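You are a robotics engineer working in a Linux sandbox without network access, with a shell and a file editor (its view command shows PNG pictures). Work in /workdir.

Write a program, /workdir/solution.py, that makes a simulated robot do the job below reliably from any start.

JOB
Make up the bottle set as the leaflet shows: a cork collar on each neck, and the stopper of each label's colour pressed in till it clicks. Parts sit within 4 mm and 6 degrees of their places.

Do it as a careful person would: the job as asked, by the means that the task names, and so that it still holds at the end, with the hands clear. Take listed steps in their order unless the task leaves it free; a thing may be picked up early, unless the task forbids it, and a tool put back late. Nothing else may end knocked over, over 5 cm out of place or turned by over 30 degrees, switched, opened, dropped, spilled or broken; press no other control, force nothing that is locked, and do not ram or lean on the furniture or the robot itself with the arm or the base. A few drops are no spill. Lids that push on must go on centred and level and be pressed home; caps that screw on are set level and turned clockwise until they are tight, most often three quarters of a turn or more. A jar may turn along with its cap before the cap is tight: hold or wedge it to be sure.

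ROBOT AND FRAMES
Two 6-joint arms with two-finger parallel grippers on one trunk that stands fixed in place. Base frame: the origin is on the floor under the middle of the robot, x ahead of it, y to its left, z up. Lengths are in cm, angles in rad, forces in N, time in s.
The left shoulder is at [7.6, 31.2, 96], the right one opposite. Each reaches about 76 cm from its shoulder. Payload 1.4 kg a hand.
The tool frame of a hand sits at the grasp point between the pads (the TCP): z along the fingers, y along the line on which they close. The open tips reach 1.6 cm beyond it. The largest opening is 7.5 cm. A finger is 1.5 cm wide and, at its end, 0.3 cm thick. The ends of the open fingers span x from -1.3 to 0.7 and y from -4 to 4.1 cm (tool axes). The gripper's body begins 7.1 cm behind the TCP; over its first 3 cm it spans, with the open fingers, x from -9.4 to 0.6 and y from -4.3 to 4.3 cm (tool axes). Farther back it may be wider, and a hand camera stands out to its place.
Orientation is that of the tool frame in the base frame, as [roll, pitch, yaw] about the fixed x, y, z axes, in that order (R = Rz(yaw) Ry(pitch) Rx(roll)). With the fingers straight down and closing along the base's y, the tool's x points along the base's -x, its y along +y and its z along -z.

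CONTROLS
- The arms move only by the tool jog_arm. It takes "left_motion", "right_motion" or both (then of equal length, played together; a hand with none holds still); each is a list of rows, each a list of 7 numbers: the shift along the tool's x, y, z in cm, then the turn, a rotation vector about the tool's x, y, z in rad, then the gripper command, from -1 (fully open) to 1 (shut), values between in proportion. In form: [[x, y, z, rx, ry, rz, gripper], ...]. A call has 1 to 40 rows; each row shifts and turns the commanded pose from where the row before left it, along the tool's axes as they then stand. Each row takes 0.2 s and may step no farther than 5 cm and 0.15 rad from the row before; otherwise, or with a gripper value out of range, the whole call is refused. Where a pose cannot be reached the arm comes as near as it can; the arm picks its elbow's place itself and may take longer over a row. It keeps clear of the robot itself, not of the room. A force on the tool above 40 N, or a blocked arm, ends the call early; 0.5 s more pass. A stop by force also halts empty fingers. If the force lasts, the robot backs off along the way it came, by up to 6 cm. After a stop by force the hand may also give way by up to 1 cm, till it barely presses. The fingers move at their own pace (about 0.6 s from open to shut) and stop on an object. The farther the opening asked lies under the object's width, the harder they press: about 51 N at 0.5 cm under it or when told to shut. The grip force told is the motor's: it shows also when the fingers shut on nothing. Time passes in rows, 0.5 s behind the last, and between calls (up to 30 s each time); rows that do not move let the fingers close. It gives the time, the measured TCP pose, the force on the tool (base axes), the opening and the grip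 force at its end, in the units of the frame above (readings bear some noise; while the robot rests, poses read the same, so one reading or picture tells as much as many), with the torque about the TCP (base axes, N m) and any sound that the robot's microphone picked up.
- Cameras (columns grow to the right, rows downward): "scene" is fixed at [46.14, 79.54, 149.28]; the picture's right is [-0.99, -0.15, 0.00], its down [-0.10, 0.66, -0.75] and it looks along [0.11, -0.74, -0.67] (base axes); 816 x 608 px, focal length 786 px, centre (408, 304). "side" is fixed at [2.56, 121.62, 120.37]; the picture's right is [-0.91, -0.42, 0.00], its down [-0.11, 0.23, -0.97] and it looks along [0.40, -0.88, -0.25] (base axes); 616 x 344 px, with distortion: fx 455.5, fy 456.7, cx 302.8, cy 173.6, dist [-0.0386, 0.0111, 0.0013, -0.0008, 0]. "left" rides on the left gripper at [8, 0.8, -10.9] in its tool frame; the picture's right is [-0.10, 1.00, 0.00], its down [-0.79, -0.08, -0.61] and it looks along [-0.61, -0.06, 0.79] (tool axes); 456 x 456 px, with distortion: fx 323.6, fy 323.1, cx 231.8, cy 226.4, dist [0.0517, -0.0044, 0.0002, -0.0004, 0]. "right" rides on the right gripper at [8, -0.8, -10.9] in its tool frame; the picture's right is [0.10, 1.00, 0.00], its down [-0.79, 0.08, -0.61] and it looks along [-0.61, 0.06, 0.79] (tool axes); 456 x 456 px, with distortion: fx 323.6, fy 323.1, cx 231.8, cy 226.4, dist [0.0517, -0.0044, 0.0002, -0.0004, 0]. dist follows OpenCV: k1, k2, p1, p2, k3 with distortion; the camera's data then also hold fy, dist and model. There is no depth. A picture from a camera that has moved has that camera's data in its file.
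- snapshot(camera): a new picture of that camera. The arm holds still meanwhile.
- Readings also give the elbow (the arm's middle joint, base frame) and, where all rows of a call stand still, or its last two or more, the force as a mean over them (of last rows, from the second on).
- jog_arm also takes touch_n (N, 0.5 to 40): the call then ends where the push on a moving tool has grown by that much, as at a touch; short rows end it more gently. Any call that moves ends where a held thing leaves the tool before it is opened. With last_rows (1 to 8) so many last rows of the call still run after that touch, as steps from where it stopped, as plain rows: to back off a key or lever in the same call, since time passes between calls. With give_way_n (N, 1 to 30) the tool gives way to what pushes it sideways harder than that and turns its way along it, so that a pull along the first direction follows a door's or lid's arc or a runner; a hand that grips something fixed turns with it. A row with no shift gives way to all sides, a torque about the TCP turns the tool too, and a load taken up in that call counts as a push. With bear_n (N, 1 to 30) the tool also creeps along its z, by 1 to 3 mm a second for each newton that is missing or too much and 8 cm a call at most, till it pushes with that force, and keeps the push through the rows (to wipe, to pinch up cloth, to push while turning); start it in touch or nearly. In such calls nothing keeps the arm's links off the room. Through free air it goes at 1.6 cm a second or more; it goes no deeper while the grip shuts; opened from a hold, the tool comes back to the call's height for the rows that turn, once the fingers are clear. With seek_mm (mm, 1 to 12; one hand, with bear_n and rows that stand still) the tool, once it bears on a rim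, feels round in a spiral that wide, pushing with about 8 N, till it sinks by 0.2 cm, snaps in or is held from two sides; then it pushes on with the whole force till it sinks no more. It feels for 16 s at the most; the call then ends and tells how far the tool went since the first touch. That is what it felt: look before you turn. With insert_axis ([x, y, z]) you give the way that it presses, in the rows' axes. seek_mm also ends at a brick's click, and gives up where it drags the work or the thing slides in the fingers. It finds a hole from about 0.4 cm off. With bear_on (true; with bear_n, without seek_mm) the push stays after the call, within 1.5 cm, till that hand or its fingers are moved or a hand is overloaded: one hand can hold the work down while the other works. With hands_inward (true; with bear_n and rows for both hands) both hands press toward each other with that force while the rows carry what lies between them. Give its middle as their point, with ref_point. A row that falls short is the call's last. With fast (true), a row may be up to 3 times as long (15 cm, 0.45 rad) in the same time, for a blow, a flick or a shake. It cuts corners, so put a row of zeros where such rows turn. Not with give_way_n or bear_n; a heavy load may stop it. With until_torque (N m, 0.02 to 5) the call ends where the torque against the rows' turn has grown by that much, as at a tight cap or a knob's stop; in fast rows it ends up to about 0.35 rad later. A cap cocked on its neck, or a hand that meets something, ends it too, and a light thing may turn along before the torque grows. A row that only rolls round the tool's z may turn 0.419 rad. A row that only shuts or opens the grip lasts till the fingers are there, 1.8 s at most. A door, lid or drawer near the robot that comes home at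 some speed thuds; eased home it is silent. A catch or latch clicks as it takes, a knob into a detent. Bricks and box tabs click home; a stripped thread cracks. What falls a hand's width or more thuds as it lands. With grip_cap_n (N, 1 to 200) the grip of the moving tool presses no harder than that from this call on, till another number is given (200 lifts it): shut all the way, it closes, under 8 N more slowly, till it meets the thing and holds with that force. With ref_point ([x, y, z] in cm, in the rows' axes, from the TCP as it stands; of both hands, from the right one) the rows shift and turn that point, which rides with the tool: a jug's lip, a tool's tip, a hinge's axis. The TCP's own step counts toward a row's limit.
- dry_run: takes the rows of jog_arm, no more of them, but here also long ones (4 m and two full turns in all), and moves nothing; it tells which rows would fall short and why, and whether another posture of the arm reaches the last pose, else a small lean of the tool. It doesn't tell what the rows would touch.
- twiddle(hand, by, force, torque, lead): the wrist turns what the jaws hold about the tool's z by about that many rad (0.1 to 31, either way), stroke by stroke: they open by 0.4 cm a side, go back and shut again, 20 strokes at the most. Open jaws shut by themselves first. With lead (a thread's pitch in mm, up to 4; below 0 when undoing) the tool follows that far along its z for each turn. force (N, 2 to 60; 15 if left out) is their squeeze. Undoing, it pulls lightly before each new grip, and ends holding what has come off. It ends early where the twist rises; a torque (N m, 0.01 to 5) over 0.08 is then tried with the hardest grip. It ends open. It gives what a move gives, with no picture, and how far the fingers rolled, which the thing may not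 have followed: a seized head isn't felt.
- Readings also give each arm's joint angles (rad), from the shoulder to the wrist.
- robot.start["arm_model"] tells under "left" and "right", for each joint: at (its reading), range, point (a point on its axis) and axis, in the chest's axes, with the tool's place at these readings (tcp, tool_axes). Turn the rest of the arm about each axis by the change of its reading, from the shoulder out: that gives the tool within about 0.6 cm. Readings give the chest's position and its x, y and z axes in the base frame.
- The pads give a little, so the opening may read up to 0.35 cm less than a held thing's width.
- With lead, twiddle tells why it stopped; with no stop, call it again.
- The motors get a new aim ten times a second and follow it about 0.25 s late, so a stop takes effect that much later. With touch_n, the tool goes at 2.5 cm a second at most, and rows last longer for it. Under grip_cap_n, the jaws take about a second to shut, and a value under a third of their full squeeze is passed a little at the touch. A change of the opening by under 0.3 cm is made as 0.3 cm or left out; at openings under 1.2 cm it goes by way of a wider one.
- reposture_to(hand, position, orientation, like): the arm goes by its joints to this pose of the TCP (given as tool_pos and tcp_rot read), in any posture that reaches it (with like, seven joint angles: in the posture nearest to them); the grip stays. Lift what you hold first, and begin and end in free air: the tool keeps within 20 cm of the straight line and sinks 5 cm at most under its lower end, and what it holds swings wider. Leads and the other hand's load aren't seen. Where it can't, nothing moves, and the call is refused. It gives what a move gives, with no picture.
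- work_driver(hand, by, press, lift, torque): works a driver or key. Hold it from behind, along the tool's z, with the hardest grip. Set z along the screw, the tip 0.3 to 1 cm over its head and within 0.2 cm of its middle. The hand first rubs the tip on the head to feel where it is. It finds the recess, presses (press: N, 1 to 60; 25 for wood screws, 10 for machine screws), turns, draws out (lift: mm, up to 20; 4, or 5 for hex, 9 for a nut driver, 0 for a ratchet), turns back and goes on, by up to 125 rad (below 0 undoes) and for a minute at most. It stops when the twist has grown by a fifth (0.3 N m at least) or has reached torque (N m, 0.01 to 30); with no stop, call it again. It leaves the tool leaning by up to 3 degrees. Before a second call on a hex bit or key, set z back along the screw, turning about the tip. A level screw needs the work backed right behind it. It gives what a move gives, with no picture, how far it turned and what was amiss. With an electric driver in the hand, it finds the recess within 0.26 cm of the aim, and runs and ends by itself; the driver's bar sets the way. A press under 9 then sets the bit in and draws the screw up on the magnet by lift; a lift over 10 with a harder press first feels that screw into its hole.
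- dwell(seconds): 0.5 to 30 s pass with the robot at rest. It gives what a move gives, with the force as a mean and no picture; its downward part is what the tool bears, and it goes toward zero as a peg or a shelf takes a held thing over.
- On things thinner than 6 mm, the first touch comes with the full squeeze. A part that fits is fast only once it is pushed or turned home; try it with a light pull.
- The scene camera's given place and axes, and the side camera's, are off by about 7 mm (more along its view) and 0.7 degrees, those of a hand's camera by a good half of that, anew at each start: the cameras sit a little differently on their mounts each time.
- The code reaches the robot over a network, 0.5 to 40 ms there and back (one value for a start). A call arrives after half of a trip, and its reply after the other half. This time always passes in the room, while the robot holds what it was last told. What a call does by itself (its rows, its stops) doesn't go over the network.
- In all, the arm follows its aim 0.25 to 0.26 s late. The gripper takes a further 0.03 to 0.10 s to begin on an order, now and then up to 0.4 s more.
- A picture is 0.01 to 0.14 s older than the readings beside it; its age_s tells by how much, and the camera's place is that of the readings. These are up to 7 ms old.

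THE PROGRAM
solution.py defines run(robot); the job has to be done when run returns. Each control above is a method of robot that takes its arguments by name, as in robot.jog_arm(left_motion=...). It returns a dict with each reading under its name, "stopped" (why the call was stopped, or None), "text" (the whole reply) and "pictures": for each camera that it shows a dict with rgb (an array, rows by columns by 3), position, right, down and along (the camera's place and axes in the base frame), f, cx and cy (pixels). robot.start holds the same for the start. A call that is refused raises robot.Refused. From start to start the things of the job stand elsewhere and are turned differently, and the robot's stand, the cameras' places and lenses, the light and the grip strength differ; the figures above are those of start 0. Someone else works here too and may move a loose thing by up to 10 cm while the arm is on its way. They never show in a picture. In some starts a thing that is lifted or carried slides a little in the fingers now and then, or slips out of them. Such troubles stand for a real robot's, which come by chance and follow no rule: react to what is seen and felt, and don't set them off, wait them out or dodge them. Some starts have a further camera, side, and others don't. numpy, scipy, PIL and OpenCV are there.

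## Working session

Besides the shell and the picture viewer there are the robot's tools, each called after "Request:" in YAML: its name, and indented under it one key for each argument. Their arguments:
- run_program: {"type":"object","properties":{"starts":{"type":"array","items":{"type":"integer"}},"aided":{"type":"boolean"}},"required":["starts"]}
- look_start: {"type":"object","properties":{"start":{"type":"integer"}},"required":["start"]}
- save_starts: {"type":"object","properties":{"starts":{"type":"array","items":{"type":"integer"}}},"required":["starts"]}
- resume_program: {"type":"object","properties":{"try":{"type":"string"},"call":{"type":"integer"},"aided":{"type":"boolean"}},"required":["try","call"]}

Start 0 reads:
t: 0.0
left_tool_pos: [25.28, 47.62, 99.55]
left_tcp_rot: [3.14, -0.002, -3.133]
left_contact_force: [0.9, 0.0, -0.2]
left_torque: [0.01, 0.0, 0.0]
left_gripper_width: 7.5
left_grasp_force: 0.0
left_joint angles: [-0.639, 0.091, 0.0, 1.669, 1.382, 1.573, -0.632]
left_elbow: [9.5, 32.59, 122.29]
right_tool_pos: [27.43, -44.81, 99.84]
right_tcp_rot: [-3.131, -0.002, 3.133]
right_contact_force: [0.4, 0.1, 0.5]
right_torque: [-0.03, 0.01, -0.03]
right_gripper_width: 7.5
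right_grasp_force: 0.1
right_joint angles: [-0.517, 0.096, 0.0, 1.651, 1.391, 1.581, -0.506]
right_elbow: [9.99, -32.2, 122.3]
chest position: [-0.01, 0.0, 96.01]
chest axes: [[1.0, 0.0, 0.0], [0.0, 1.0, 0.0], [0.0, 0.0, 1.0]]
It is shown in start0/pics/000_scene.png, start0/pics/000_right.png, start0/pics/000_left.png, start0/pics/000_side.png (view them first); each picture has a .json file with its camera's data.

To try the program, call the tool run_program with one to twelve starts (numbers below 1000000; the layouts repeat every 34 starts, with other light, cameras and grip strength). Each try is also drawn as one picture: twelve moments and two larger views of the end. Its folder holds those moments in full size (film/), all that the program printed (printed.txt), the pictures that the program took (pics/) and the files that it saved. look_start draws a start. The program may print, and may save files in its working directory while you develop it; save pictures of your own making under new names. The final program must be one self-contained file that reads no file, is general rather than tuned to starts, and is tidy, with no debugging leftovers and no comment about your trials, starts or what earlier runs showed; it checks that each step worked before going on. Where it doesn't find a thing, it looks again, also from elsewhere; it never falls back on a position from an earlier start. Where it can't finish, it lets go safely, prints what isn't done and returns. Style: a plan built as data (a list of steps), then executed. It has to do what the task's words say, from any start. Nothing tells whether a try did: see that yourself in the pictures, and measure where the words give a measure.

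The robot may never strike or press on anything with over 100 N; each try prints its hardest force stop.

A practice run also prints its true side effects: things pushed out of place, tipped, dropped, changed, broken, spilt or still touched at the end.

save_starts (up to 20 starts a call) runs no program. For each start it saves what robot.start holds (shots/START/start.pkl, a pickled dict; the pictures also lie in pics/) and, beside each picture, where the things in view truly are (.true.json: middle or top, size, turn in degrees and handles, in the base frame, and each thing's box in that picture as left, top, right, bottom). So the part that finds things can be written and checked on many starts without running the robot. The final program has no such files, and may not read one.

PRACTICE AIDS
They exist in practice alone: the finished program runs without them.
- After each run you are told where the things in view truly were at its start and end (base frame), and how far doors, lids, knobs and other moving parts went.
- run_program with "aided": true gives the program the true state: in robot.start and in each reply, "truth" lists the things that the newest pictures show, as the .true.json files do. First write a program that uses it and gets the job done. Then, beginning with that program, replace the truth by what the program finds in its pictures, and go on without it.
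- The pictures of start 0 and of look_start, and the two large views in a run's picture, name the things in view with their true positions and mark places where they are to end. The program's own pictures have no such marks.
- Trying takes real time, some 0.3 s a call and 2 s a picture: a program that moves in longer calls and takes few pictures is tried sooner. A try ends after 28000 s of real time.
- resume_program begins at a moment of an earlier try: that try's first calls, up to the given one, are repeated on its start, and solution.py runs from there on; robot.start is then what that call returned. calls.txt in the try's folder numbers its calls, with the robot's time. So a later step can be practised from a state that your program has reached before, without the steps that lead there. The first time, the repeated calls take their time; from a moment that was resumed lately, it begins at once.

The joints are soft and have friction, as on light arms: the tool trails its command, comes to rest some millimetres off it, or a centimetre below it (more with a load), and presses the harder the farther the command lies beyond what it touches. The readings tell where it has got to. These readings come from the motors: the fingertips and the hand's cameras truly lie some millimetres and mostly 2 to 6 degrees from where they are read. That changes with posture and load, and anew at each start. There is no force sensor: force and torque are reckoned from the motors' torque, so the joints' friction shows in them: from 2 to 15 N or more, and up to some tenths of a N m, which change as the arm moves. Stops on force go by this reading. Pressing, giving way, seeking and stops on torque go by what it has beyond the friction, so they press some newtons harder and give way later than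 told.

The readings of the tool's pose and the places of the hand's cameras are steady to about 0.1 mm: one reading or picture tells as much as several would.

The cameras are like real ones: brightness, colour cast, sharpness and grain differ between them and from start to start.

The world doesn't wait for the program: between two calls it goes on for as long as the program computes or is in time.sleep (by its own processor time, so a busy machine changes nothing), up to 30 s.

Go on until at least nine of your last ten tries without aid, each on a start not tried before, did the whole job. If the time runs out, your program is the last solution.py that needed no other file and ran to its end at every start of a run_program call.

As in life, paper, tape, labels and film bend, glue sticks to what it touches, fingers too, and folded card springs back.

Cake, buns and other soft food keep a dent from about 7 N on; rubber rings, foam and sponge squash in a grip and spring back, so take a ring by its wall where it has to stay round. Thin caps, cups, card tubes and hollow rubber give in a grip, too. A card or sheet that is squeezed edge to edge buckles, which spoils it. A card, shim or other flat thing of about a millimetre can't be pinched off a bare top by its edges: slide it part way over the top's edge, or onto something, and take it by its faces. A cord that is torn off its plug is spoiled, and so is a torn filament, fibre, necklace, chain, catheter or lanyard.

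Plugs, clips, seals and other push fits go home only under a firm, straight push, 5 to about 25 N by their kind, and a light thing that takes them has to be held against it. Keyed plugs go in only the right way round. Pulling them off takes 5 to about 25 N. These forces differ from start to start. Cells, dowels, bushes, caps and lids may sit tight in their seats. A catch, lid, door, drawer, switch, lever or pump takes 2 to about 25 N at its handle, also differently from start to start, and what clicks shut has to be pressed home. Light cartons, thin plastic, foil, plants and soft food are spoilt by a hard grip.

```bash
cd /workdir; ls -laR . | head -50; cat start0/pics/*.json; nproc; free -g; python3 -c "import cv2, scipy, numpy; print(cv2.__version__, scipy.__version__, numpy.__version__)"; pip list 2>/dev/null
```

```text
.:
total 16
drwxr-xr-x  4 agent agent 4096 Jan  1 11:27 .
drwxr-xr-x 22 root  root  4096 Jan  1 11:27 ..
drwxr-xr-x  2 agent agent 4096 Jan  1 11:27 pics
drwxr-xr-x  3 agent agent 4096 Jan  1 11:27 start0

./pics:
total 8
drwxr-xr-x 2 agent agent 4096 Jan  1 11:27 .
drwxr-xr-x 4 agent agent 4096 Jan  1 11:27 ..

./start0:
total 12
drwxr-xr-x 3 agent agent 4096 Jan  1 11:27 .
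drwxr-xr-x 4 agent agent 4096 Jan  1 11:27 ..
drwxr-xr-x 2 agent agent 4096 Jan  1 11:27 pics

./start0/pics:
total 1584
drwxr-xr-x 2 agent agent   4096 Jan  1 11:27 .
drwxr-xr-x 3 agent agent   4096 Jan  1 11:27 ..
-rw-r--r-- 1 agent agent    277 Jan  1  1970 000_left.json
-rw-r--r-- 1 agent agent 272996 Jan  1  1970 000_left.png
-rw-r--r-- 1 agent agent    277 Jan  1  1970 000_right.json
-rw-r--r-- 1 agent agent 273237 Jan  1  1970 000_right.png
-rw-r--r-- 1 agent agent    196 Jan  1  1970 000_scene.json
-rw-r--r-- 1 agent agent 696554 Jan  1  1970 000_scene.png
-rw-r--r-- 1 agent agent    276 Jan  1  1970 000_side.json
-rw-r--r-- 1 agent agent 344321 Jan  1  1970 000_side.png
{"position": [17.34, 48.51, 110.53], "right": [0.0909, 0.9959, -0.0004], "down": [0.7886, -0.0718, 0.6107], "along": [0.6082, -0.0558, -0.7919], "f": 323.6, "cx": 231.8, "cy": 226.4, "fy": 323.1, "dist": [0.0517, -0.0044, 0.0002, -0.0004, 0], "model": "radial", "age_s": 0.115}{"position": [19.63, -45.34, 110.77], "right": [-0.0868, 0.9962, -0.0123], "down": [0.7891, 0.0763, 0.6095], "along": [0.6081, 0.0433, -0.7927], "f": 323.6, "cx": 231.8, "cy": 226.4, "fy": 323.1, "dist": [0.0517, -0.0044, 0.0002, -0.0004, 0], "model": "radial", "age_s": 0.135}{"position": [46.14, 79.54, 149.28], "right": [-0.9894, -0.1452, 0.0], "down": [-0.0968, 0.6594, -0.7455], "along": [0.1082, -0.7376, -0.6665], "f": 786.0, "cx": 408.0, "cy": 304.0, "age_s": 0.11}{"position": [2.56, 121.62, 120.37], "right": [-0.9093, -0.4161, 0.0], "down": [-0.1056, 0.2307, -0.9673], "along": [0.4025, -0.8796, -0.2537], "f": 455.5, "cx": 302.8, "cy": 173.6, "fy": 456.7, "dist": [-0.0386, 0.0111, 0.0013, -0.0008, 0], "model": "radial", "age_s": 0.119}2
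               total        used        free      shared  buff/cache   available
Mem:               3           0           3           0           0           3
Swap:              0           0           0
4.12.0 1.16.1 2.3.5
```

View /workdir/start0/pics/000_scene.png

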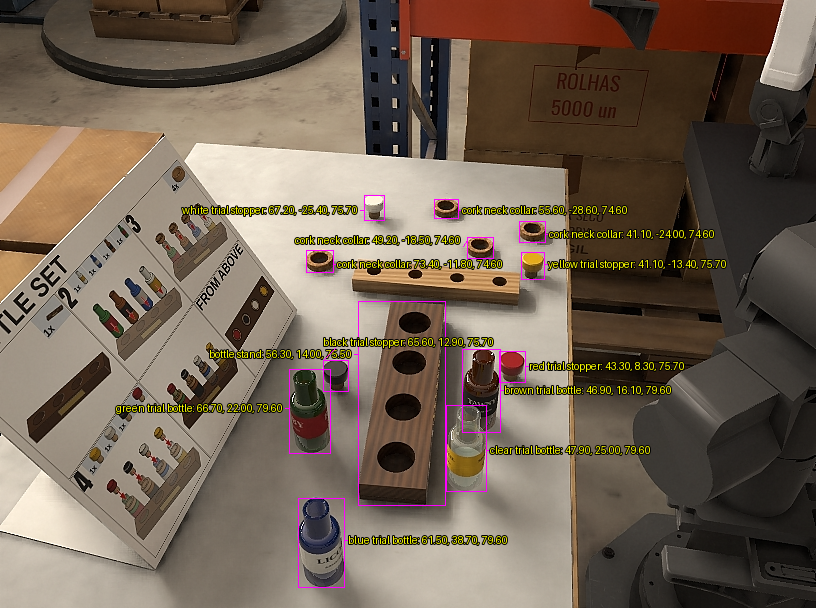

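View /workdir/start0/pics/000_right.png

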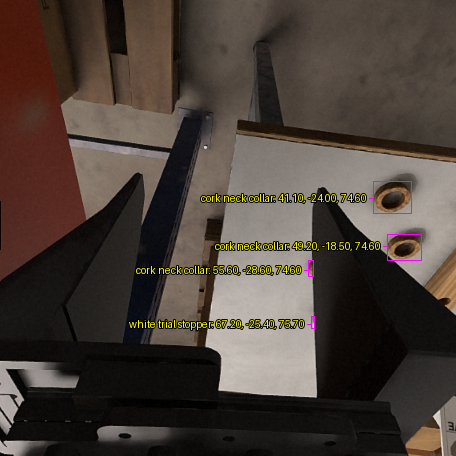

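View /workdir/start0/pics/000_left.png

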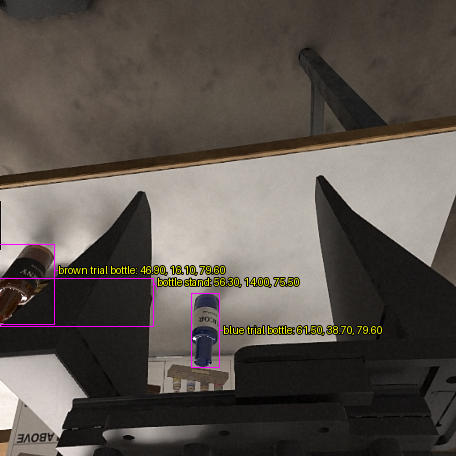

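View /workdir/start0/pics/000_side.png

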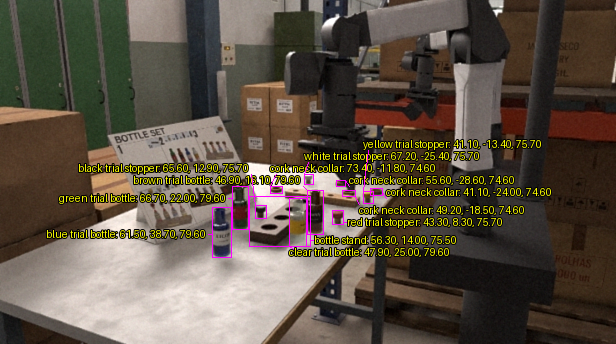

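Request:
save_starts:
  starts: [0,1,2,3,4,5,6,7,8,9,10,11,12,13,14,15,16,17,18,19]

```text
shots/0: start.pkl, pics/000_scene.true.json, pics/000_right.true.json, pics/000_left.true.json, pics/000_side.true.json
shots/1: start.pkl, pics/000_scene.true.json, pics/000_right.true.json, pics/000_left.true.json, pics/000_side.true.json
shots/2: start.pkl, pics/000_scene.true.json, pics/000_right.true.json, pics/000_left.true.json, pics/000_side.true.json
shots/3: start.pkl, pics/000_scene.true.json, pics/000_right.true.json, pics/000_left.true.json, pics/000_side.true.json
shots/4: start.pkl, pics/000_scene.true.json, pics/000_right.true.json, pics/000_left.true.json, pics/000_side.true.json
shots/5: start.pkl, pics/000_scene.true.json, pics/000_right.true.json, pics/000_left.true.json, pics/000_side.true.json
shots/6: start.pkl, pics/000_scene.true.json, pics/000_right.true.json, pics/000_left.true.json, pics/000_side.true.json
shots/7: start.pkl, pics/000_scene.true.json, pics/000_right.true.json, pics/000_left.true.json, pics/000_side.true.json
shots/8: start.pkl, pics/000_scene.true.json, pics/000_right.true.json, pics/000_left.true.json, pics/000_side.true.json
shots/9: start.pkl, pics/000_scene.true.json, pics/000_right.true.json, pics/000_left.true.json, pics/000_side.true.json
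shots/10: start.pkl, pics/000_scene.true.json, pics/000_right.true.json, pics/000_left.true.json, pics/000_side.true.json
shots/11: start.pkl, pics/000_scene.true.json, pics/000_right.true.json, pics/000_left.true.json, pics/000_side.true.json
shots/12: start.pkl, pics/000_scene.true.json, pics/000_right.true.json, pics/000_left.true.json, pics/000_side.true.json
shots/13: start.pkl, pics/000_scene.true.json, pics/000_right.true.json, pics/000_left.true.json, pics/000_side.true.json
shots/14: start.pkl, pics/000_scene.true.json, pics/000_right.true.json, pics/000_left.true.json, pics/000_side.true.json
shots/15: start.pkl, pics/000_scene.true.json, pics/000_right.true.json, pics/000_left.true.json, pics/000_side.true.json
shots/16: start.pkl, pics/000_scene.true.json, pics/000_right.true.json, pics/000_left.true.json, pics/000_side.true.json
shots/17: start.pkl, pics/000_scene.true.json, pics/000_right.true.json, pics/000_left.true.json, pics/000_side.true.json
shots/18: start.pkl, pics/000_scene.true.json, pics/000_right.true.json, pics/000_left.true.json, pics/000_side.true.json
shots/19: start.pkl, pics/000_scene.true.json, pics/000_right.true.json, pics/000_left.true.json, pics/000_side.true.json
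```

Request:
save_starts:
  starts: [20,21,22,23,24,25,26,27,28,29,30,31,32,33,34,35,36,37,38,39]

```text
shots/20: start.pkl, pics/000_scene.true.json, pics/000_right.true.json, pics/000_left.true.json, pics/000_side.true.json
shots/21: start.pkl, pics/000_scene.true.json, pics/000_right.true.json, pics/000_left.true.json, pics/000_side.true.json
shots/22: start.pkl, pics/000_scene.true.json, pics/000_right.true.json, pics/000_left.true.json, pics/000_side.true.json
shots/23: start.pkl, pics/000_scene.true.json, pics/000_right.true.json, pics/000_left.true.json, pics/000_side.true.json
shots/24: start.pkl, pics/000_scene.true.json, pics/000_right.true.json, pics/000_left.true.json, pics/000_side.true.json
shots/25: start.pkl, pics/000_scene.true.json, pics/000_right.true.json, pics/000_left.true.json, pics/000_side.true.json
shots/26: start.pkl, pics/000_scene.true.json, pics/000_right.true.json, pics/000_left.true.json, pics/000_side.true.json
shots/27: start.pkl, pics/000_scene.true.json, pics/000_right.true.json, pics/000_left.true.json, pics/000_side.true.json
shots/28: start.pkl, pics/000_scene.true.json, pics/000_right.true.json, pics/000_left.true.json, pics/000_side.true.json
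shots/29: start.pkl, pics/000_scene.true.json, pics/000_right.true.json, pics/000_left.true.json, pics/000_side.true.json
shots/30: start.pkl, pics/000_scene.true.json, pics/000_right.true.json, pics/000_left.true.json, pics/000_side.true.json
shots/31: start.pkl, pics/000_scene.true.json, pics/000_right.true.json, pics/000_left.true.json, pics/000_side.true.json
shots/32: start.pkl, pics/000_scene.true.json, pics/000_right.true.json, pics/000_left.true.json, pics/000_side.true.json
shots/33: start.pkl, pics/000_scene.true.json, pics/000_right.true.json, pics/000_left.true.json, pics/000_side.true.json
shots/34: start.pkl, pics/000_scene.true.json, pics/000_right.true.json, pics/000_left.true.json, pics/000_side.true.json
shots/35: start.pkl, pics/000_scene.true.json, pics/000_right.true.json, pics/000_left.true.json, pics/000_side.true.json
shots/36: start.pkl, pics/000_scene.true.json, pics/000_right.true.json, pics/000_left.true.json, pics/000_side.true.json
shots/37: start.pkl, pics/000_scene.true.json, pics/000_right.true.json, pics/000_left.true.json, pics/000_side.true.json
shots/38: start.pkl, pics/000_scene.true.json, pics/000_right.true.json, pics/000_left.true.json, pics/000_side.true.json
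shots/39: start.pkl, pics/000_scene.true.json, pics/000_right.true.json, pics/000_left.true.json, pics/000_side.true.json
```

```bash
cd /workdir; ls shots/0/pics; cat shots/0/pics/000_scene.true.json; python3 -c "
import pickle
s=pickle.load(open('shots/0/start.pkl','rb'))
for k,v in s.items():
    if k=='pictures':
        for c,p in v.items(): print(c,{a:(b if a!='rgb' else b.shape) for a,b in p.items()})
    else: print(k,v)
"
```

```text
000_left.json
000_left.png
000_left.true.json
000_right.json
000_right.png
000_right.true.json
000_scene.json
000_scene.png
000_scene.true.json
000_side.json
000_side.png
000_side.true.json
{"time_s": 0.0, "things": [{"name": "bottle stand", "centre": [56.3, 14.0, 75.5], "size": [31.0, 7.6, 3.0], "yaw": -88.0, "tilt": 0, "foot_top_z": [74.0, 77.0], "box": [358, 301, 445, 505]}, {"name": "green trial bottle", "centre": [66.7, 22.0, 79.6], "size": [4.2, 4.2, 11.2], "yaw": 125.0, "tilt": 0, "foot_top_z": [74.0, 85.2], "box": [289, 369, 330, 453]}, {"name": "cork neck collar", "centre": [55.6, -28.6, 74.6], "size": [4.1, 4.1, 1.3], "yaw": 179.0, "tilt": 0, "foot_top_z": [74.0, 75.3], "box": [434, 199, 458, 218]}, {"name": "brown trial bottle", "centre": [46.9, 16.1, 79.6], "size": [4.2, 4.2, 11.2], "yaw": -170.0, "tilt": 0, "foot_top_z": [74.0, 85.2], "box": [462, 349, 500, 432]}, {"name": "cork neck collar", "centre": [73.4, -11.8, 74.6], "size": [4.1, 4.1, 1.3], "yaw": -84.0, "tilt": 0, "foot_top_z": [74.0, 75.3], "box": [306, 250, 333, 272]}, {"name": "blue trial bottle", "centre": [61.5, 38.7, 79.6], "size": [4.2, 4.2, 11.2], "yaw": -123.0, "tilt": 0, "foot_top_z": [74.0, 85.2], "box": [298, 498, 344, 587]}, {"name": "cork neck collar", "centre": [49.2, -18.5, 74.6], "size": [4.1, 4.1, 1.3], "yaw": 67.0, "tilt": 0, "foot_top_z": [74.0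, 75.3], "box": [467, 237, 493, 258]}, {"name": "clear trial bottle", "centre": [47.9, 25.0, 79.6], "size": [4.2, 4.2, 11.2], "yaw": 96.0, "tilt": 0, "foot_top_z": [74.0, 85.2], "box": [446, 405, 486, 491]}, {"name": "cork neck collar", "centre": [41.1, -24.0, 74.6], "size": [4.1, 4.1, 1.3], "yaw": -106.0, "tilt": 0, "foot_top_z": [74.0, 75.3], "box": [519, 221, 545, 242]}, {"name": "red trial stopper", "centre": [43.3, 8.3, 75.7], "size": [3.2, 3.2, 3.4], "yaw": -38.0, "tilt": 0, "foot_top_z": [74.0, 77.4], "box": [499, 351, 525, 382]}, {"name": "black trial stopper", "centre": [65.6, 12.9, 75.7], "size": [3.2, 3.2, 3.4], "yaw": 120.0, "tilt": 0, "foot_top_z": [74.0, 77.4], "box": [323, 360, 348, 391]}, {"name": "white trial stopper", "centre": [67.2, -25.4, 75.7], "size": [3.2, 3.2, 3.4], "yaw": -17.0, "tilt": 0, "foot_top_z": [74.0, 77.4], "box": [364, 195, 384, 220]}, {"name": "yellow trial stopper", "centre": [41.1, -13.4, 75.7], "size": [3.2, 3.2, 3.4], "yaw": 167.0, "tilt": 0, "foot_top_z": [74.0, 77.4], "box": [521, 252, 544, 279]}]}stopped None
text t: 0.0
left_tool_pos: [25.28, 47.62, 99.55]
left_tcp_rot: [3.14, -0.002, -3.133]
left_contact_force: [0.9, 0.0, -0.2]
left_torque: [0.01, 0.0, 0.0]
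left_gripper_width: 7.5
left_grasp_force: 0.0
left_joint angles: [-0.639, 0.091, 0.0, 1.669, 1.382, 1.573, -0.632]
left_elbow: [9.5, 32.59, 122.29]
right_tool_pos: [27.43, -44.81, 99.84]
right_tcp_rot: [-3.131, -0.002, 3.133]
right_contact_force: [0.4, 0.1, 0.5]
right_torque: [-0.03, 0.01, -0.03]
right_gripper_width: 7.5
right_grasp_force: 0.1
right_joint angles: [-0.517, 0.096, 0.0, 1.651, 1.391, 1.581, -0.506]
right_elbow: [9.99, -32.2, 122.3]
chest position: [-0.01, 0.0, 96.01]
chest axes: [[1.0, 0.0, 0.0], [0.0, 1.0, 0.0], [0.0, 0.0, 1.0]]
t 0.0
left_tool_pos [25.28, 47.62, 99.55]
left_tcp_rot [3.14, -0.002, -3.133]
left_contact_force [0.9, 0.0, -0.2]
left_torque [0.01, 0.0, 0.0]
left_gripper_width 7.5
left_grasp_force 0.0
left_joint angles [-0.639, 0.091, 0.0, 1.669, 1.382, 1.573, -0.632]
left_elbow [9.5, 32.59, 122.29]
right_tool_pos [27.43, -44.81, 99.84]
right_tcp_rot [-3.131, -0.002, 3.133]
right_contact_force [0.4, 0.1, 0.5]
right_torque [-0.03, 0.01, -0.03]
right_gripper_width 7.5
right_grasp_force 0.1
right_joint angles [-0.517, 0.096, 0.0, 1.651, 1.391, 1.581, -0.506]
right_elbow [9.99, -32.2, 122.3]
chest position [-0.01, 0.0, 96.01]
chest axes [[1.0, 0.0, 0.0], [0.0, 1.0, 0.0], [0.0, 0.0, 1.0]]
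scene {'position': array([ 46.14,  79.54, 149.28]), 'right': array([-0.9894, -0.1452,  0.    ]), 'down': array([-0.0968,  0.6594, -0.7455]), 'along': array([ 0.1082, -0.7376, -0.6665]), 'f': 786.0, 'cx': 408.0, 'cy': 304.0, 'age_s': 0.11, 'rgb': (608, 816, 3)}
right {'position': array([ 19.63, -45.34, 110.77]), 'right': array([-0.0868,  0.9962, -0.0123]), 'down': array([0.7891, 0.0763, 0.6095]), 'along': array([ 0.6081,  0.0433, -0.7927]), 'f': 323.6, 'cx': 231.8, 'cy': 226.4, 'fy': 323.1, 'dist': array([ 0.0517, -0.0044,  0.0002, -0.0004,  0.    ]), 'model': 'radial', 'age_s': 0.135, 'rgb': (456, 456, 3)}
left {'position': array([ 17.34,  48.51, 110.53]), 'right': array([ 9.090e-02,  9.959e-01, -4.000e-04]), 'down': array([ 0.7886, -0.0718,  0.6107]), 'along': array([ 0.6082, -0.0558, -0.7919]), 'f': 323.6, 'cx': 231.8, 'cy': 226.4, 'fy': 323.1, 'dist': array([ 0.0517, -0.0044,  0.0002, -0.0004,  0.    ]), 'model': 'radial', 'age_s': 0.115, 'rgb': (456, 456, 3)}
side {'position': array([  2.56, 121.62, 120.37]), 'right': array([-0.9093, -0.4161,  0.    ]), 'down': array([-0.1056,  0.2307, -0.9673]), 'along': array([ 0.4025, -0.8796, -0.2537]), 'f': 455.5, 'cx': 302.8, 'cy': 173.6, 'fy': 456.7, 'dist': array([-0.0386,  0.0111,  0.0013, -0.0008,  0.    ]), 'model': 'radial', 'age_s': 0.119, 'rgb': (344, 616, 3)}
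arm_model {'left': {'at': [-0.63914, 0.09006, 0.0, 1.66923, 1.38317, 1.57324, -0.63129], 'range': [[-2.58309, 3.01942], [-1.53589, 2.05949], [0.0, 0.0], [0.03491, 3.05433], [-1.53589, 1.53589], [0.03491, 3.10669], [-2.05949, 2.05949]], 'point': [[6.0, 30.0, -4.09], [7.61, 31.19, 0.0], [7.61, 31.19, 0.0], [9.51, 32.61, 26.29], [29.73, 47.64, 27.6], [32.89, 49.99, 20.19], [29.72, 47.64, 16.67]], 'axis': [[0.0, 0.0, -1.0], [-0.5965, 0.8026, 0.0], [0.0, 0.0, 0.0], [-0.5965, 0.8026, 0.0], [-0.5965, 0.8026, 0.0], [0.8026, 0.5965, -0.0009], [0.0022, -0.0014, 1.0]], 'slides': [False, False, False, False, False, False, False], 'tcp': [25.29, 47.62, 3.57], 'tool_axes': [[-1.0, -0.008, 0.0021], [-0.008, 1.0, 0.0015], [-0.0022, 0.0014, -1.0]]}, 'right': {'at': [-0.51609, 0.09652, 0.0, 1.65143, 1.39068, 1.58144, -0.50649], 'range': [[-2.58309, 3.01942], [-1.53589, 2.05949], [0.0, 0.0], [0.03491, 3.05433], [-1.53589, 1.53589], [0.03491, 3.10669], [-2.05949, 2.05949]], 'point': [[6.0, -30.0, -4.09], [7.74, -30.98, 0.0], [7.74, -30.98, 0.0], [9.95, -32.24, 26.28], [31.85, -44.66, 27.87], [35.3, -46.62, 20.48], [31.86, -44.71, 16.94]], 'axis': [[0.0, 0.0, 1.0], [0.4934, 0.8698, 0.0], [0.0, 0.0, 0.0], [0.4934, 0.8698, 0.0], [0.4934, 0.8698, 0.0], [-0.8698, 0.4934, -0.0031], [-0.0026, -0.0108, -0.9999]], 'slides': [False, False, False, False, False, False, False], 'tcp': [27.42, -44.81, 3.85], 'tool_axes': [[-1.0, 0.0095, 0.0025], [0.0095, 0.9999, -0.0108], [-0.0026, -0.0108, -0.9999]]}}
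```

```bash
cd /workdir; mkdir -p tmp; cat > tmp/mont.py <<'E'
import pickle,sys,numpy as np,cv2
cam=sys.argv[1]; ids=list(map(int,sys.argv[3:]))
ims=[]
for i in ids:
    s=pickle.load(open(f'shots/{i}/start.pkl','rb'))
    im=s['pictures'][cam]['rgb'].copy()
    cv2.putText(im,str(i),(5,25),0,1,(255,255,0),2)
    ims.append(im)
h=max(i.shape[0] for i in ims);w=max(i.shape[1] for i in ims)
ims=[np.pad(i,((0,h-i.shape[0]),(0,w-i.shape[1]),(0,0))) for i in ims]
while len(ims)%2: ims.append(ims[0]*0)
M=np.vstack([np.hstack(ims[k:k+2]) for k in range(0,len(ims),2)])
cv2.imwrite(sys.argv[2],M[...,::-1])
E
python3 tmp/mont.py scene tmp/m0.png 0 1 2 3; python3 tmp/mont.py scene tmp/m1.png 4 5 6 7;python3 tmp/mont.py scene tmp/m2.png 8 9 10 11
python3 - <<'E'
import pickle,json,numpy as np
for i in range(40):
    s=pickle.load(open(f'/workdir/shots/{i}/start.pkl','rb'))
    p=s['pictures']
    print(i,list(p),p['scene']['position'],p['scene']['along'],p['scene']['f'],p['scene']['rgb'].shape,p['left']['f'],p['left']['rgb'].shape,s['chest position'],s['left_tool_pos'])
E
```

```text
0 ['scene', 'right', 'left', 'side'] [ 46.14  79.54 149.28] [ 0.1082 -0.7376 -0.6665] 786.0 (608, 816, 3) 323.6 (456, 456, 3) [-0.01, 0.0, 96.01] [25.28, 47.62, 99.55]
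1 ['scene', 'right', 'left', 'side'] [ 99.96 -38.04 152.21] [-0.6735  0.2992 -0.6759] 741.2 (608, 816, 3) 323.6 (456, 456, 3) [-0.01, -0.01, 96.0] [29.93, 39.8, 96.27]
2 ['scene', 'right', 'left', 'side'] [ 96.77 -29.1  155.85] [-0.5803  0.2895 -0.7612] 654.5 (608, 816, 3) 323.6 (456, 456, 3) [0.0, -0.01, 96.0] [31.66, 11.36, 96.39]
3 ['scene', 'right', 'left', 'side'] [  5.47 -36.05 169.59] [ 0.415   0.3399 -0.8439] 608.0 (608, 816, 3) 323.6 (456, 456, 3) [-0.02, -0.0, 96.0] [31.73, 23.75, 96.39]
4 ['scene', 'right', 'left', 'side'] [ 79.57  41.32 161.55] [-0.4042 -0.4139 -0.8157] 711.0 (608, 816, 3) 323.6 (456, 456, 3) [0.0, -0.01, 95.99] [31.62, 11.56, 96.38]
5 ['scene', 'right', 'left', 'side'] [ 70.77  68.63 150.58] [-0.2447 -0.6392 -0.729 ] 635.1 (608, 816, 3) 323.6 (456, 456, 3) [0.01, 0.01, 96.0] [33.92, 20.52, 96.4]
6 ['scene', 'right', 'left', 'side'] [106.92  -0.25 150.1 ] [-0.7031  0.1355 -0.6981] 748.7 (608, 816, 3) 323.6 (456, 456, 3) [-0.0, -0.0, 96.0] [33.06, 38.05, 96.31]
7 ['scene', 'right', 'left', 'side'] [104.93 -11.2  148.78] [-0.7221  0.1645 -0.672 ] 747.9 (608, 816, 3) 323.6 (456, 456, 3) [-0.01, 0.0, 95.98] [26.68, 45.59, 96.22]
8 ['scene', 'right', 'left', 'side'] [ 80.1  -40.69 156.61] [-0.4234  0.4399 -0.792 ] 572.5 (608, 816, 3) 323.6 (456, 456, 3) [0.01, 0.01, 96.0] [35.0, 18.72, 96.4]
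9 ['scene', 'right', 'left', 'side'] [ -6.87 103.51 165.98] [ 0.4794 -0.6597 -0.5787] 835.2 (608, 816, 3) 323.6 (456, 456, 3) [-0.0, -0.0, 96.01] [35.12, 18.16, 96.37]
10 ['scene', 'right', 'left', 'side'] [ 97.63 -26.02 159.87] [-0.5816  0.2917 -0.7594] 697.1 (608, 816, 3) 323.6 (456, 456, 3) [0.01, 0.01, 95.99] [34.64, 19.04, 96.44]
11 ['scene', 'right', 'left', 'side'] [ 13.26  81.19 158.18] [ 0.2741 -0.592  -0.7579] 800.9 (608, 816, 3) 323.6 (456, 456, 3) [-0.0, -0.02, 95.99] [29.22, 16.14, 98.39]
12 ['scene', 'right', 'left', 'side'] [102.32  18.26 158.42] [-0.653  -0.1272 -0.7466] 633.6 (608, 816, 3) 323.6 (456, 456, 3) [0.01, 0.0, 95.99] [28.33, 42.73, 96.22]
13 ['scene', 'right', 'left', 'side'] [ 65.5   66.16 145.02] [-0.3012 -0.6816 -0.6669] 659.7 (608, 816, 3) 323.6 (456, 456, 3) [0.01, -0.0, 95.98] [30.99, 11.8, 96.48]
14 ['scene', 'right', 'left', 'side'] [ 77.54 -63.05 148.99] [-0.4355  0.6239 -0.6489] 640.4 (608, 816, 3) 323.6 (456, 456, 3) [0.02, 0.02, 95.99] [33.83, 20.5, 96.42]
15 ['scene', 'right', 'left', 'side'] [110.32 -29.44 194.14] [-0.4995  0.2678 -0.8239] 835.2 (608, 816, 3) 323.6 (456, 456, 3) [-0.01, -0.02, 96.01] [30.67, 24.81, 99.98]
16 ['scene', 'right', 'left', 'side'] [100.17  58.55 148.37] [-0.6201 -0.4771 -0.6228] 734.8 (608, 816, 3) 323.6 (456, 456, 3) [-0.01, 0.01, 96.0] [29.86, 14.98, 96.3]
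17 ['scene', 'right', 'left', 'side'] [  0.79  71.3  141.08] [ 0.5466 -0.5946 -0.5897] 828.8 (608, 816, 3) 323.6 (456, 456, 3) [-0.01, 0.0, 96.01] [29.36, 26.46, 96.33]
18 ['scene', 'right', 'left', 'side'] [ 94.01  44.6  144.38] [-0.6528 -0.4037 -0.641 ] 835.2 (608, 816, 3) 323.6 (456, 456, 3) [-0.01, -0.02, 96.0] [31.34, 10.71, 96.42]
19 ['scene', 'right', 'left', 'side'] [ 98.36 -50.21 153.42] [-0.58    0.4055 -0.7066] 692.6 (608, 816, 3) 323.6 (456, 456, 3) [-0.01, 0.0, 96.01] [27.2, 44.51, 96.04]
20 ['scene', 'right', 'left', 'side'] [ 93.81  34.   160.26] [-0.5395 -0.2658 -0.7989] 671.2 (608, 816, 3) 323.6 (456, 456, 3) [-0.0, -0.01, 95.99] [33.48, 26.5, 96.37]
21 ['scene', 'right', 'left', 'side'] [ 11.99 -66.21 144.06] [ 0.4097  0.6313 -0.6585] 637.2 (608, 816, 3) 323.6 (456, 456, 3) [-0.01, -0.01, 96.01] [30.25, 14.22, 96.44]
22 ['scene', 'right', 'left', 'side'] [ 91.05 -21.32 156.81] [-0.6094  0.2384 -0.7562] 639.6 (608, 816, 3) 323.6 (456, 456, 3) [0.01, -0.01, 95.99] [26.38, 6.25, 96.61]
23 ['scene', 'right', 'left', 'side'] [ 96.4   36.89 151.86] [-0.6799 -0.3238 -0.658 ] 694.9 (608, 816, 3) 323.6 (456, 456, 3) [0.01, -0.03, 96.0] [27.1, 44.43, 95.98]
24 ['scene', 'right', 'left', 'side'] [ 68.26 -36.18 161.47] [-0.3812  0.4254 -0.8208] 647.4 (608, 816, 3) 323.6 (456, 456, 3) [0.02, 0.0, 95.99] [33.98, 20.27, 96.28]
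25 ['scene', 'right', 'left', 'side'] [ 39.89  80.58 136.34] [ 0.0754 -0.7807 -0.6203] 815.2 (608, 816, 3) 323.6 (456, 456, 3) [0.01, -0.02, 95.99] [29.05, 16.1, 98.75]
26 ['scene', 'right', 'left', 'side'] [ 89.4   -5.84 154.66] [-0.5929  0.1493 -0.7913] 726.8 (608, 816, 3) 323.6 (456, 456, 3) [-0.0, -0.0, 96.01] [29.01, 17.01, 100.77]
27 ['scene', 'right', 'left', 'side'] [ 94.61 -62.26 156.18] [-0.3486  0.5248 -0.7766] 574.5 (608, 816, 3) 323.6 (456, 456, 3) [-0.02, 0.01, 95.98] [30.66, 13.83, 96.3]
28 ['scene', 'right', 'left', 'side'] [ 95.15 -53.15 150.23] [-0.5501  0.4789 -0.6842] 653.3 (608, 816, 3) 323.6 (456, 456, 3) [-0.01, -0.02, 95.99] [30.41, 38.5, 96.32]
29 ['scene', 'right', 'left', 'side'] [  5.2   85.67 148.72] [ 0.2616 -0.6725 -0.6923] 725.9 (608, 816, 3) 323.6 (456, 456, 3) [-0.0, 0.0, 95.98] [31.23, 11.57, 96.43]
30 ['scene', 'right', 'left', 'side'] [104.41 -18.3  154.39] [-0.7284  0.0142 -0.685 ] 594.9 (608, 816, 3) 323.6 (456, 456, 3) [-0.01, -0.01, 96.01] [27.1, 3.69, 96.54]
31 ['scene', 'right', 'left', 'side'] [112.81 -17.22 158.55] [-0.691   0.1621 -0.7045] 651.9 (608, 816, 3) 323.6 (456, 456, 3) [0.01, 0.01, 96.0] [26.74, 45.12, 96.27]
32 ['scene', 'right', 'left', 'side'] [ 97.21 -12.   165.59] [-0.5842  0.2214 -0.7808] 719.0 (608, 816, 3) 323.6 (456, 456, 3) [-0.01, -0.0, 95.99] [31.45, 24.02, 100.71]
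33 ['scene', 'right', 'left', 'side'] [  3.66  82.68 137.79] [ 0.4334 -0.6775 -0.5942] 835.2 (608, 816, 3) 323.6 (456, 456, 3) [0.01, 0.01, 96.0] [33.34, 21.0, 96.22]
34 ['scene', 'right', 'left', 'side'] [  9.41  56.04 158.36] [ 0.3922 -0.4357 -0.8102] 638.3 (608, 816, 3) 323.6 (456, 456, 3) [0.02, -0.01, 96.01] [25.06, 47.56, 96.06]
35 ['scene', 'right', 'left', 'side'] [ 98.68 -23.54 159.99] [-0.656   0.1655 -0.7364] 736.7 (608, 816, 3) 323.6 (456, 456, 3) [0.0, 0.01, 95.98] [29.97, 39.78, 96.22]
36 ['scene', 'right', 'left', 'side'] [ 72.32 -55.42 155.23] [-0.3899  0.5204 -0.7597] 608.0 (608, 816, 3) 323.6 (456, 456, 3) [-0.0, -0.01, 96.02] [30.19, 14.34, 96.38]
37 ['scene', 'right', 'left', 'side'] [ 71.74  68.71 159.61] [-0.2919 -0.5311 -0.7955] 605.4 (608, 816, 3) 323.6 (456, 456, 3) [0.01, -0.0, 96.01] [31.67, 23.89, 101.19]
38 ['scene', 'right', 'left', 'side'] [113.32 -68.5  166.44] [-0.6064  0.4798 -0.6341] 835.2 (608, 816, 3) 323.6 (456, 456, 3) [-0.03, 0.0, 96.0] [32.28, 8.74, 96.43]
39 ['scene', 'right', 'left', 'side'] [ 96.61 -48.82 143.27] [-0.6141  0.4636 -0.6387] 658.7 (608, 816, 3) 323.6 (456, 456, 3) [-0.01, -0.01, 96.0] [36.76, 22.7, 96.39]
```

View /workdir/tmp/m0.png

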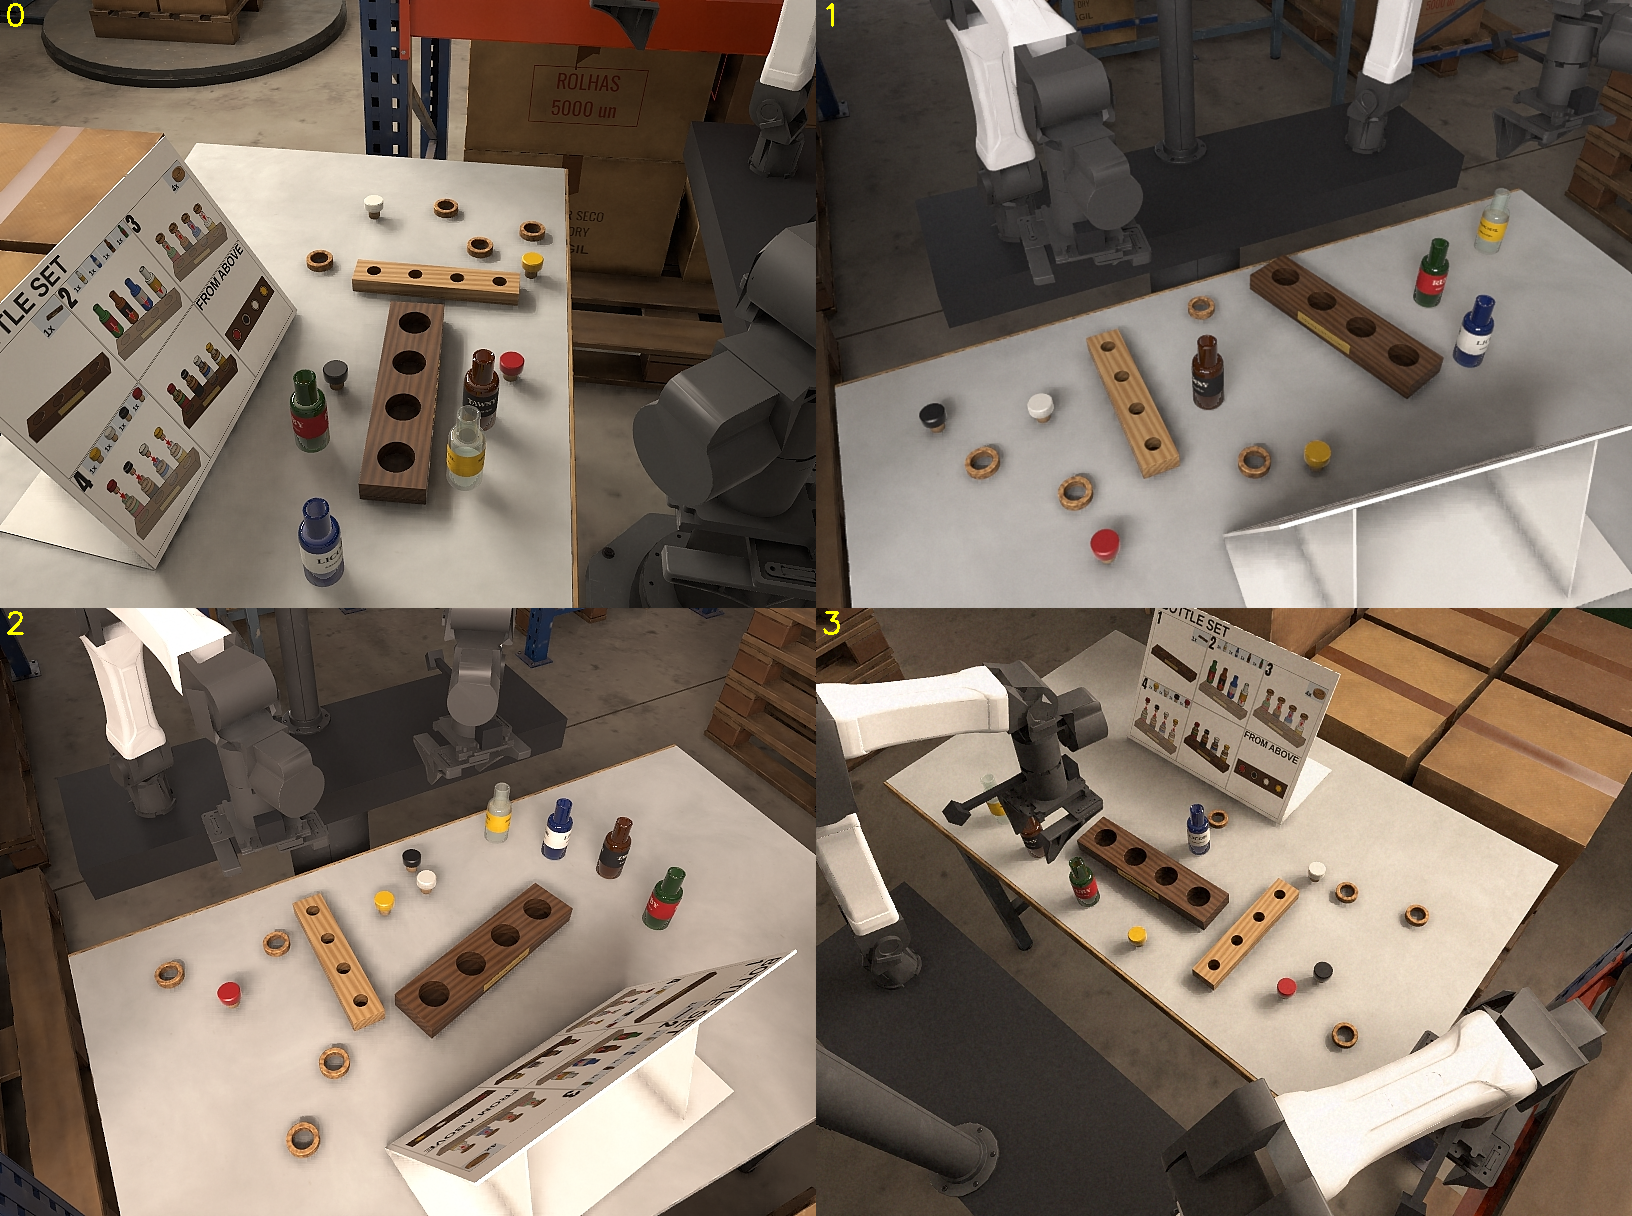

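```bash
cd /workdir; python3 - <<'E'
import pickle,cv2,numpy as np
s=pickle.load(open('shots/0/start.pkl','rb'))
im=s['pictures']['scene']['rgb']
src=np.float32([[-75,370],[163,135],[297,312],[157,568]])
H=cv2.getPerspectiveTransform(src,np.float32([[0,0],[1200,0],[1200,850],[0,850]]))
a=cv2.warpPerspective(im,H,(1200,850),flags=cv2.INTER_CUBIC)
s=pickle.load(open('shots/3/start.pkl','rb'))
im=s['pictures']['scene']['rgb']
src=np.float32([[337,-14],[524,66],[463,215],[313,128]])
H=cv2.getPerspectiveTransform(src,np.float32([[0,0],[1200,0],[1200,850],[0,850]]))
b=cv2.warpPerspective(im,H,(1200,850),flags=cv2.INTER_CUBIC)
cv2.imwrite('tmp/l.png',np.vstack([a,b])[...,::-1])
E
```

```text
(no output)
```

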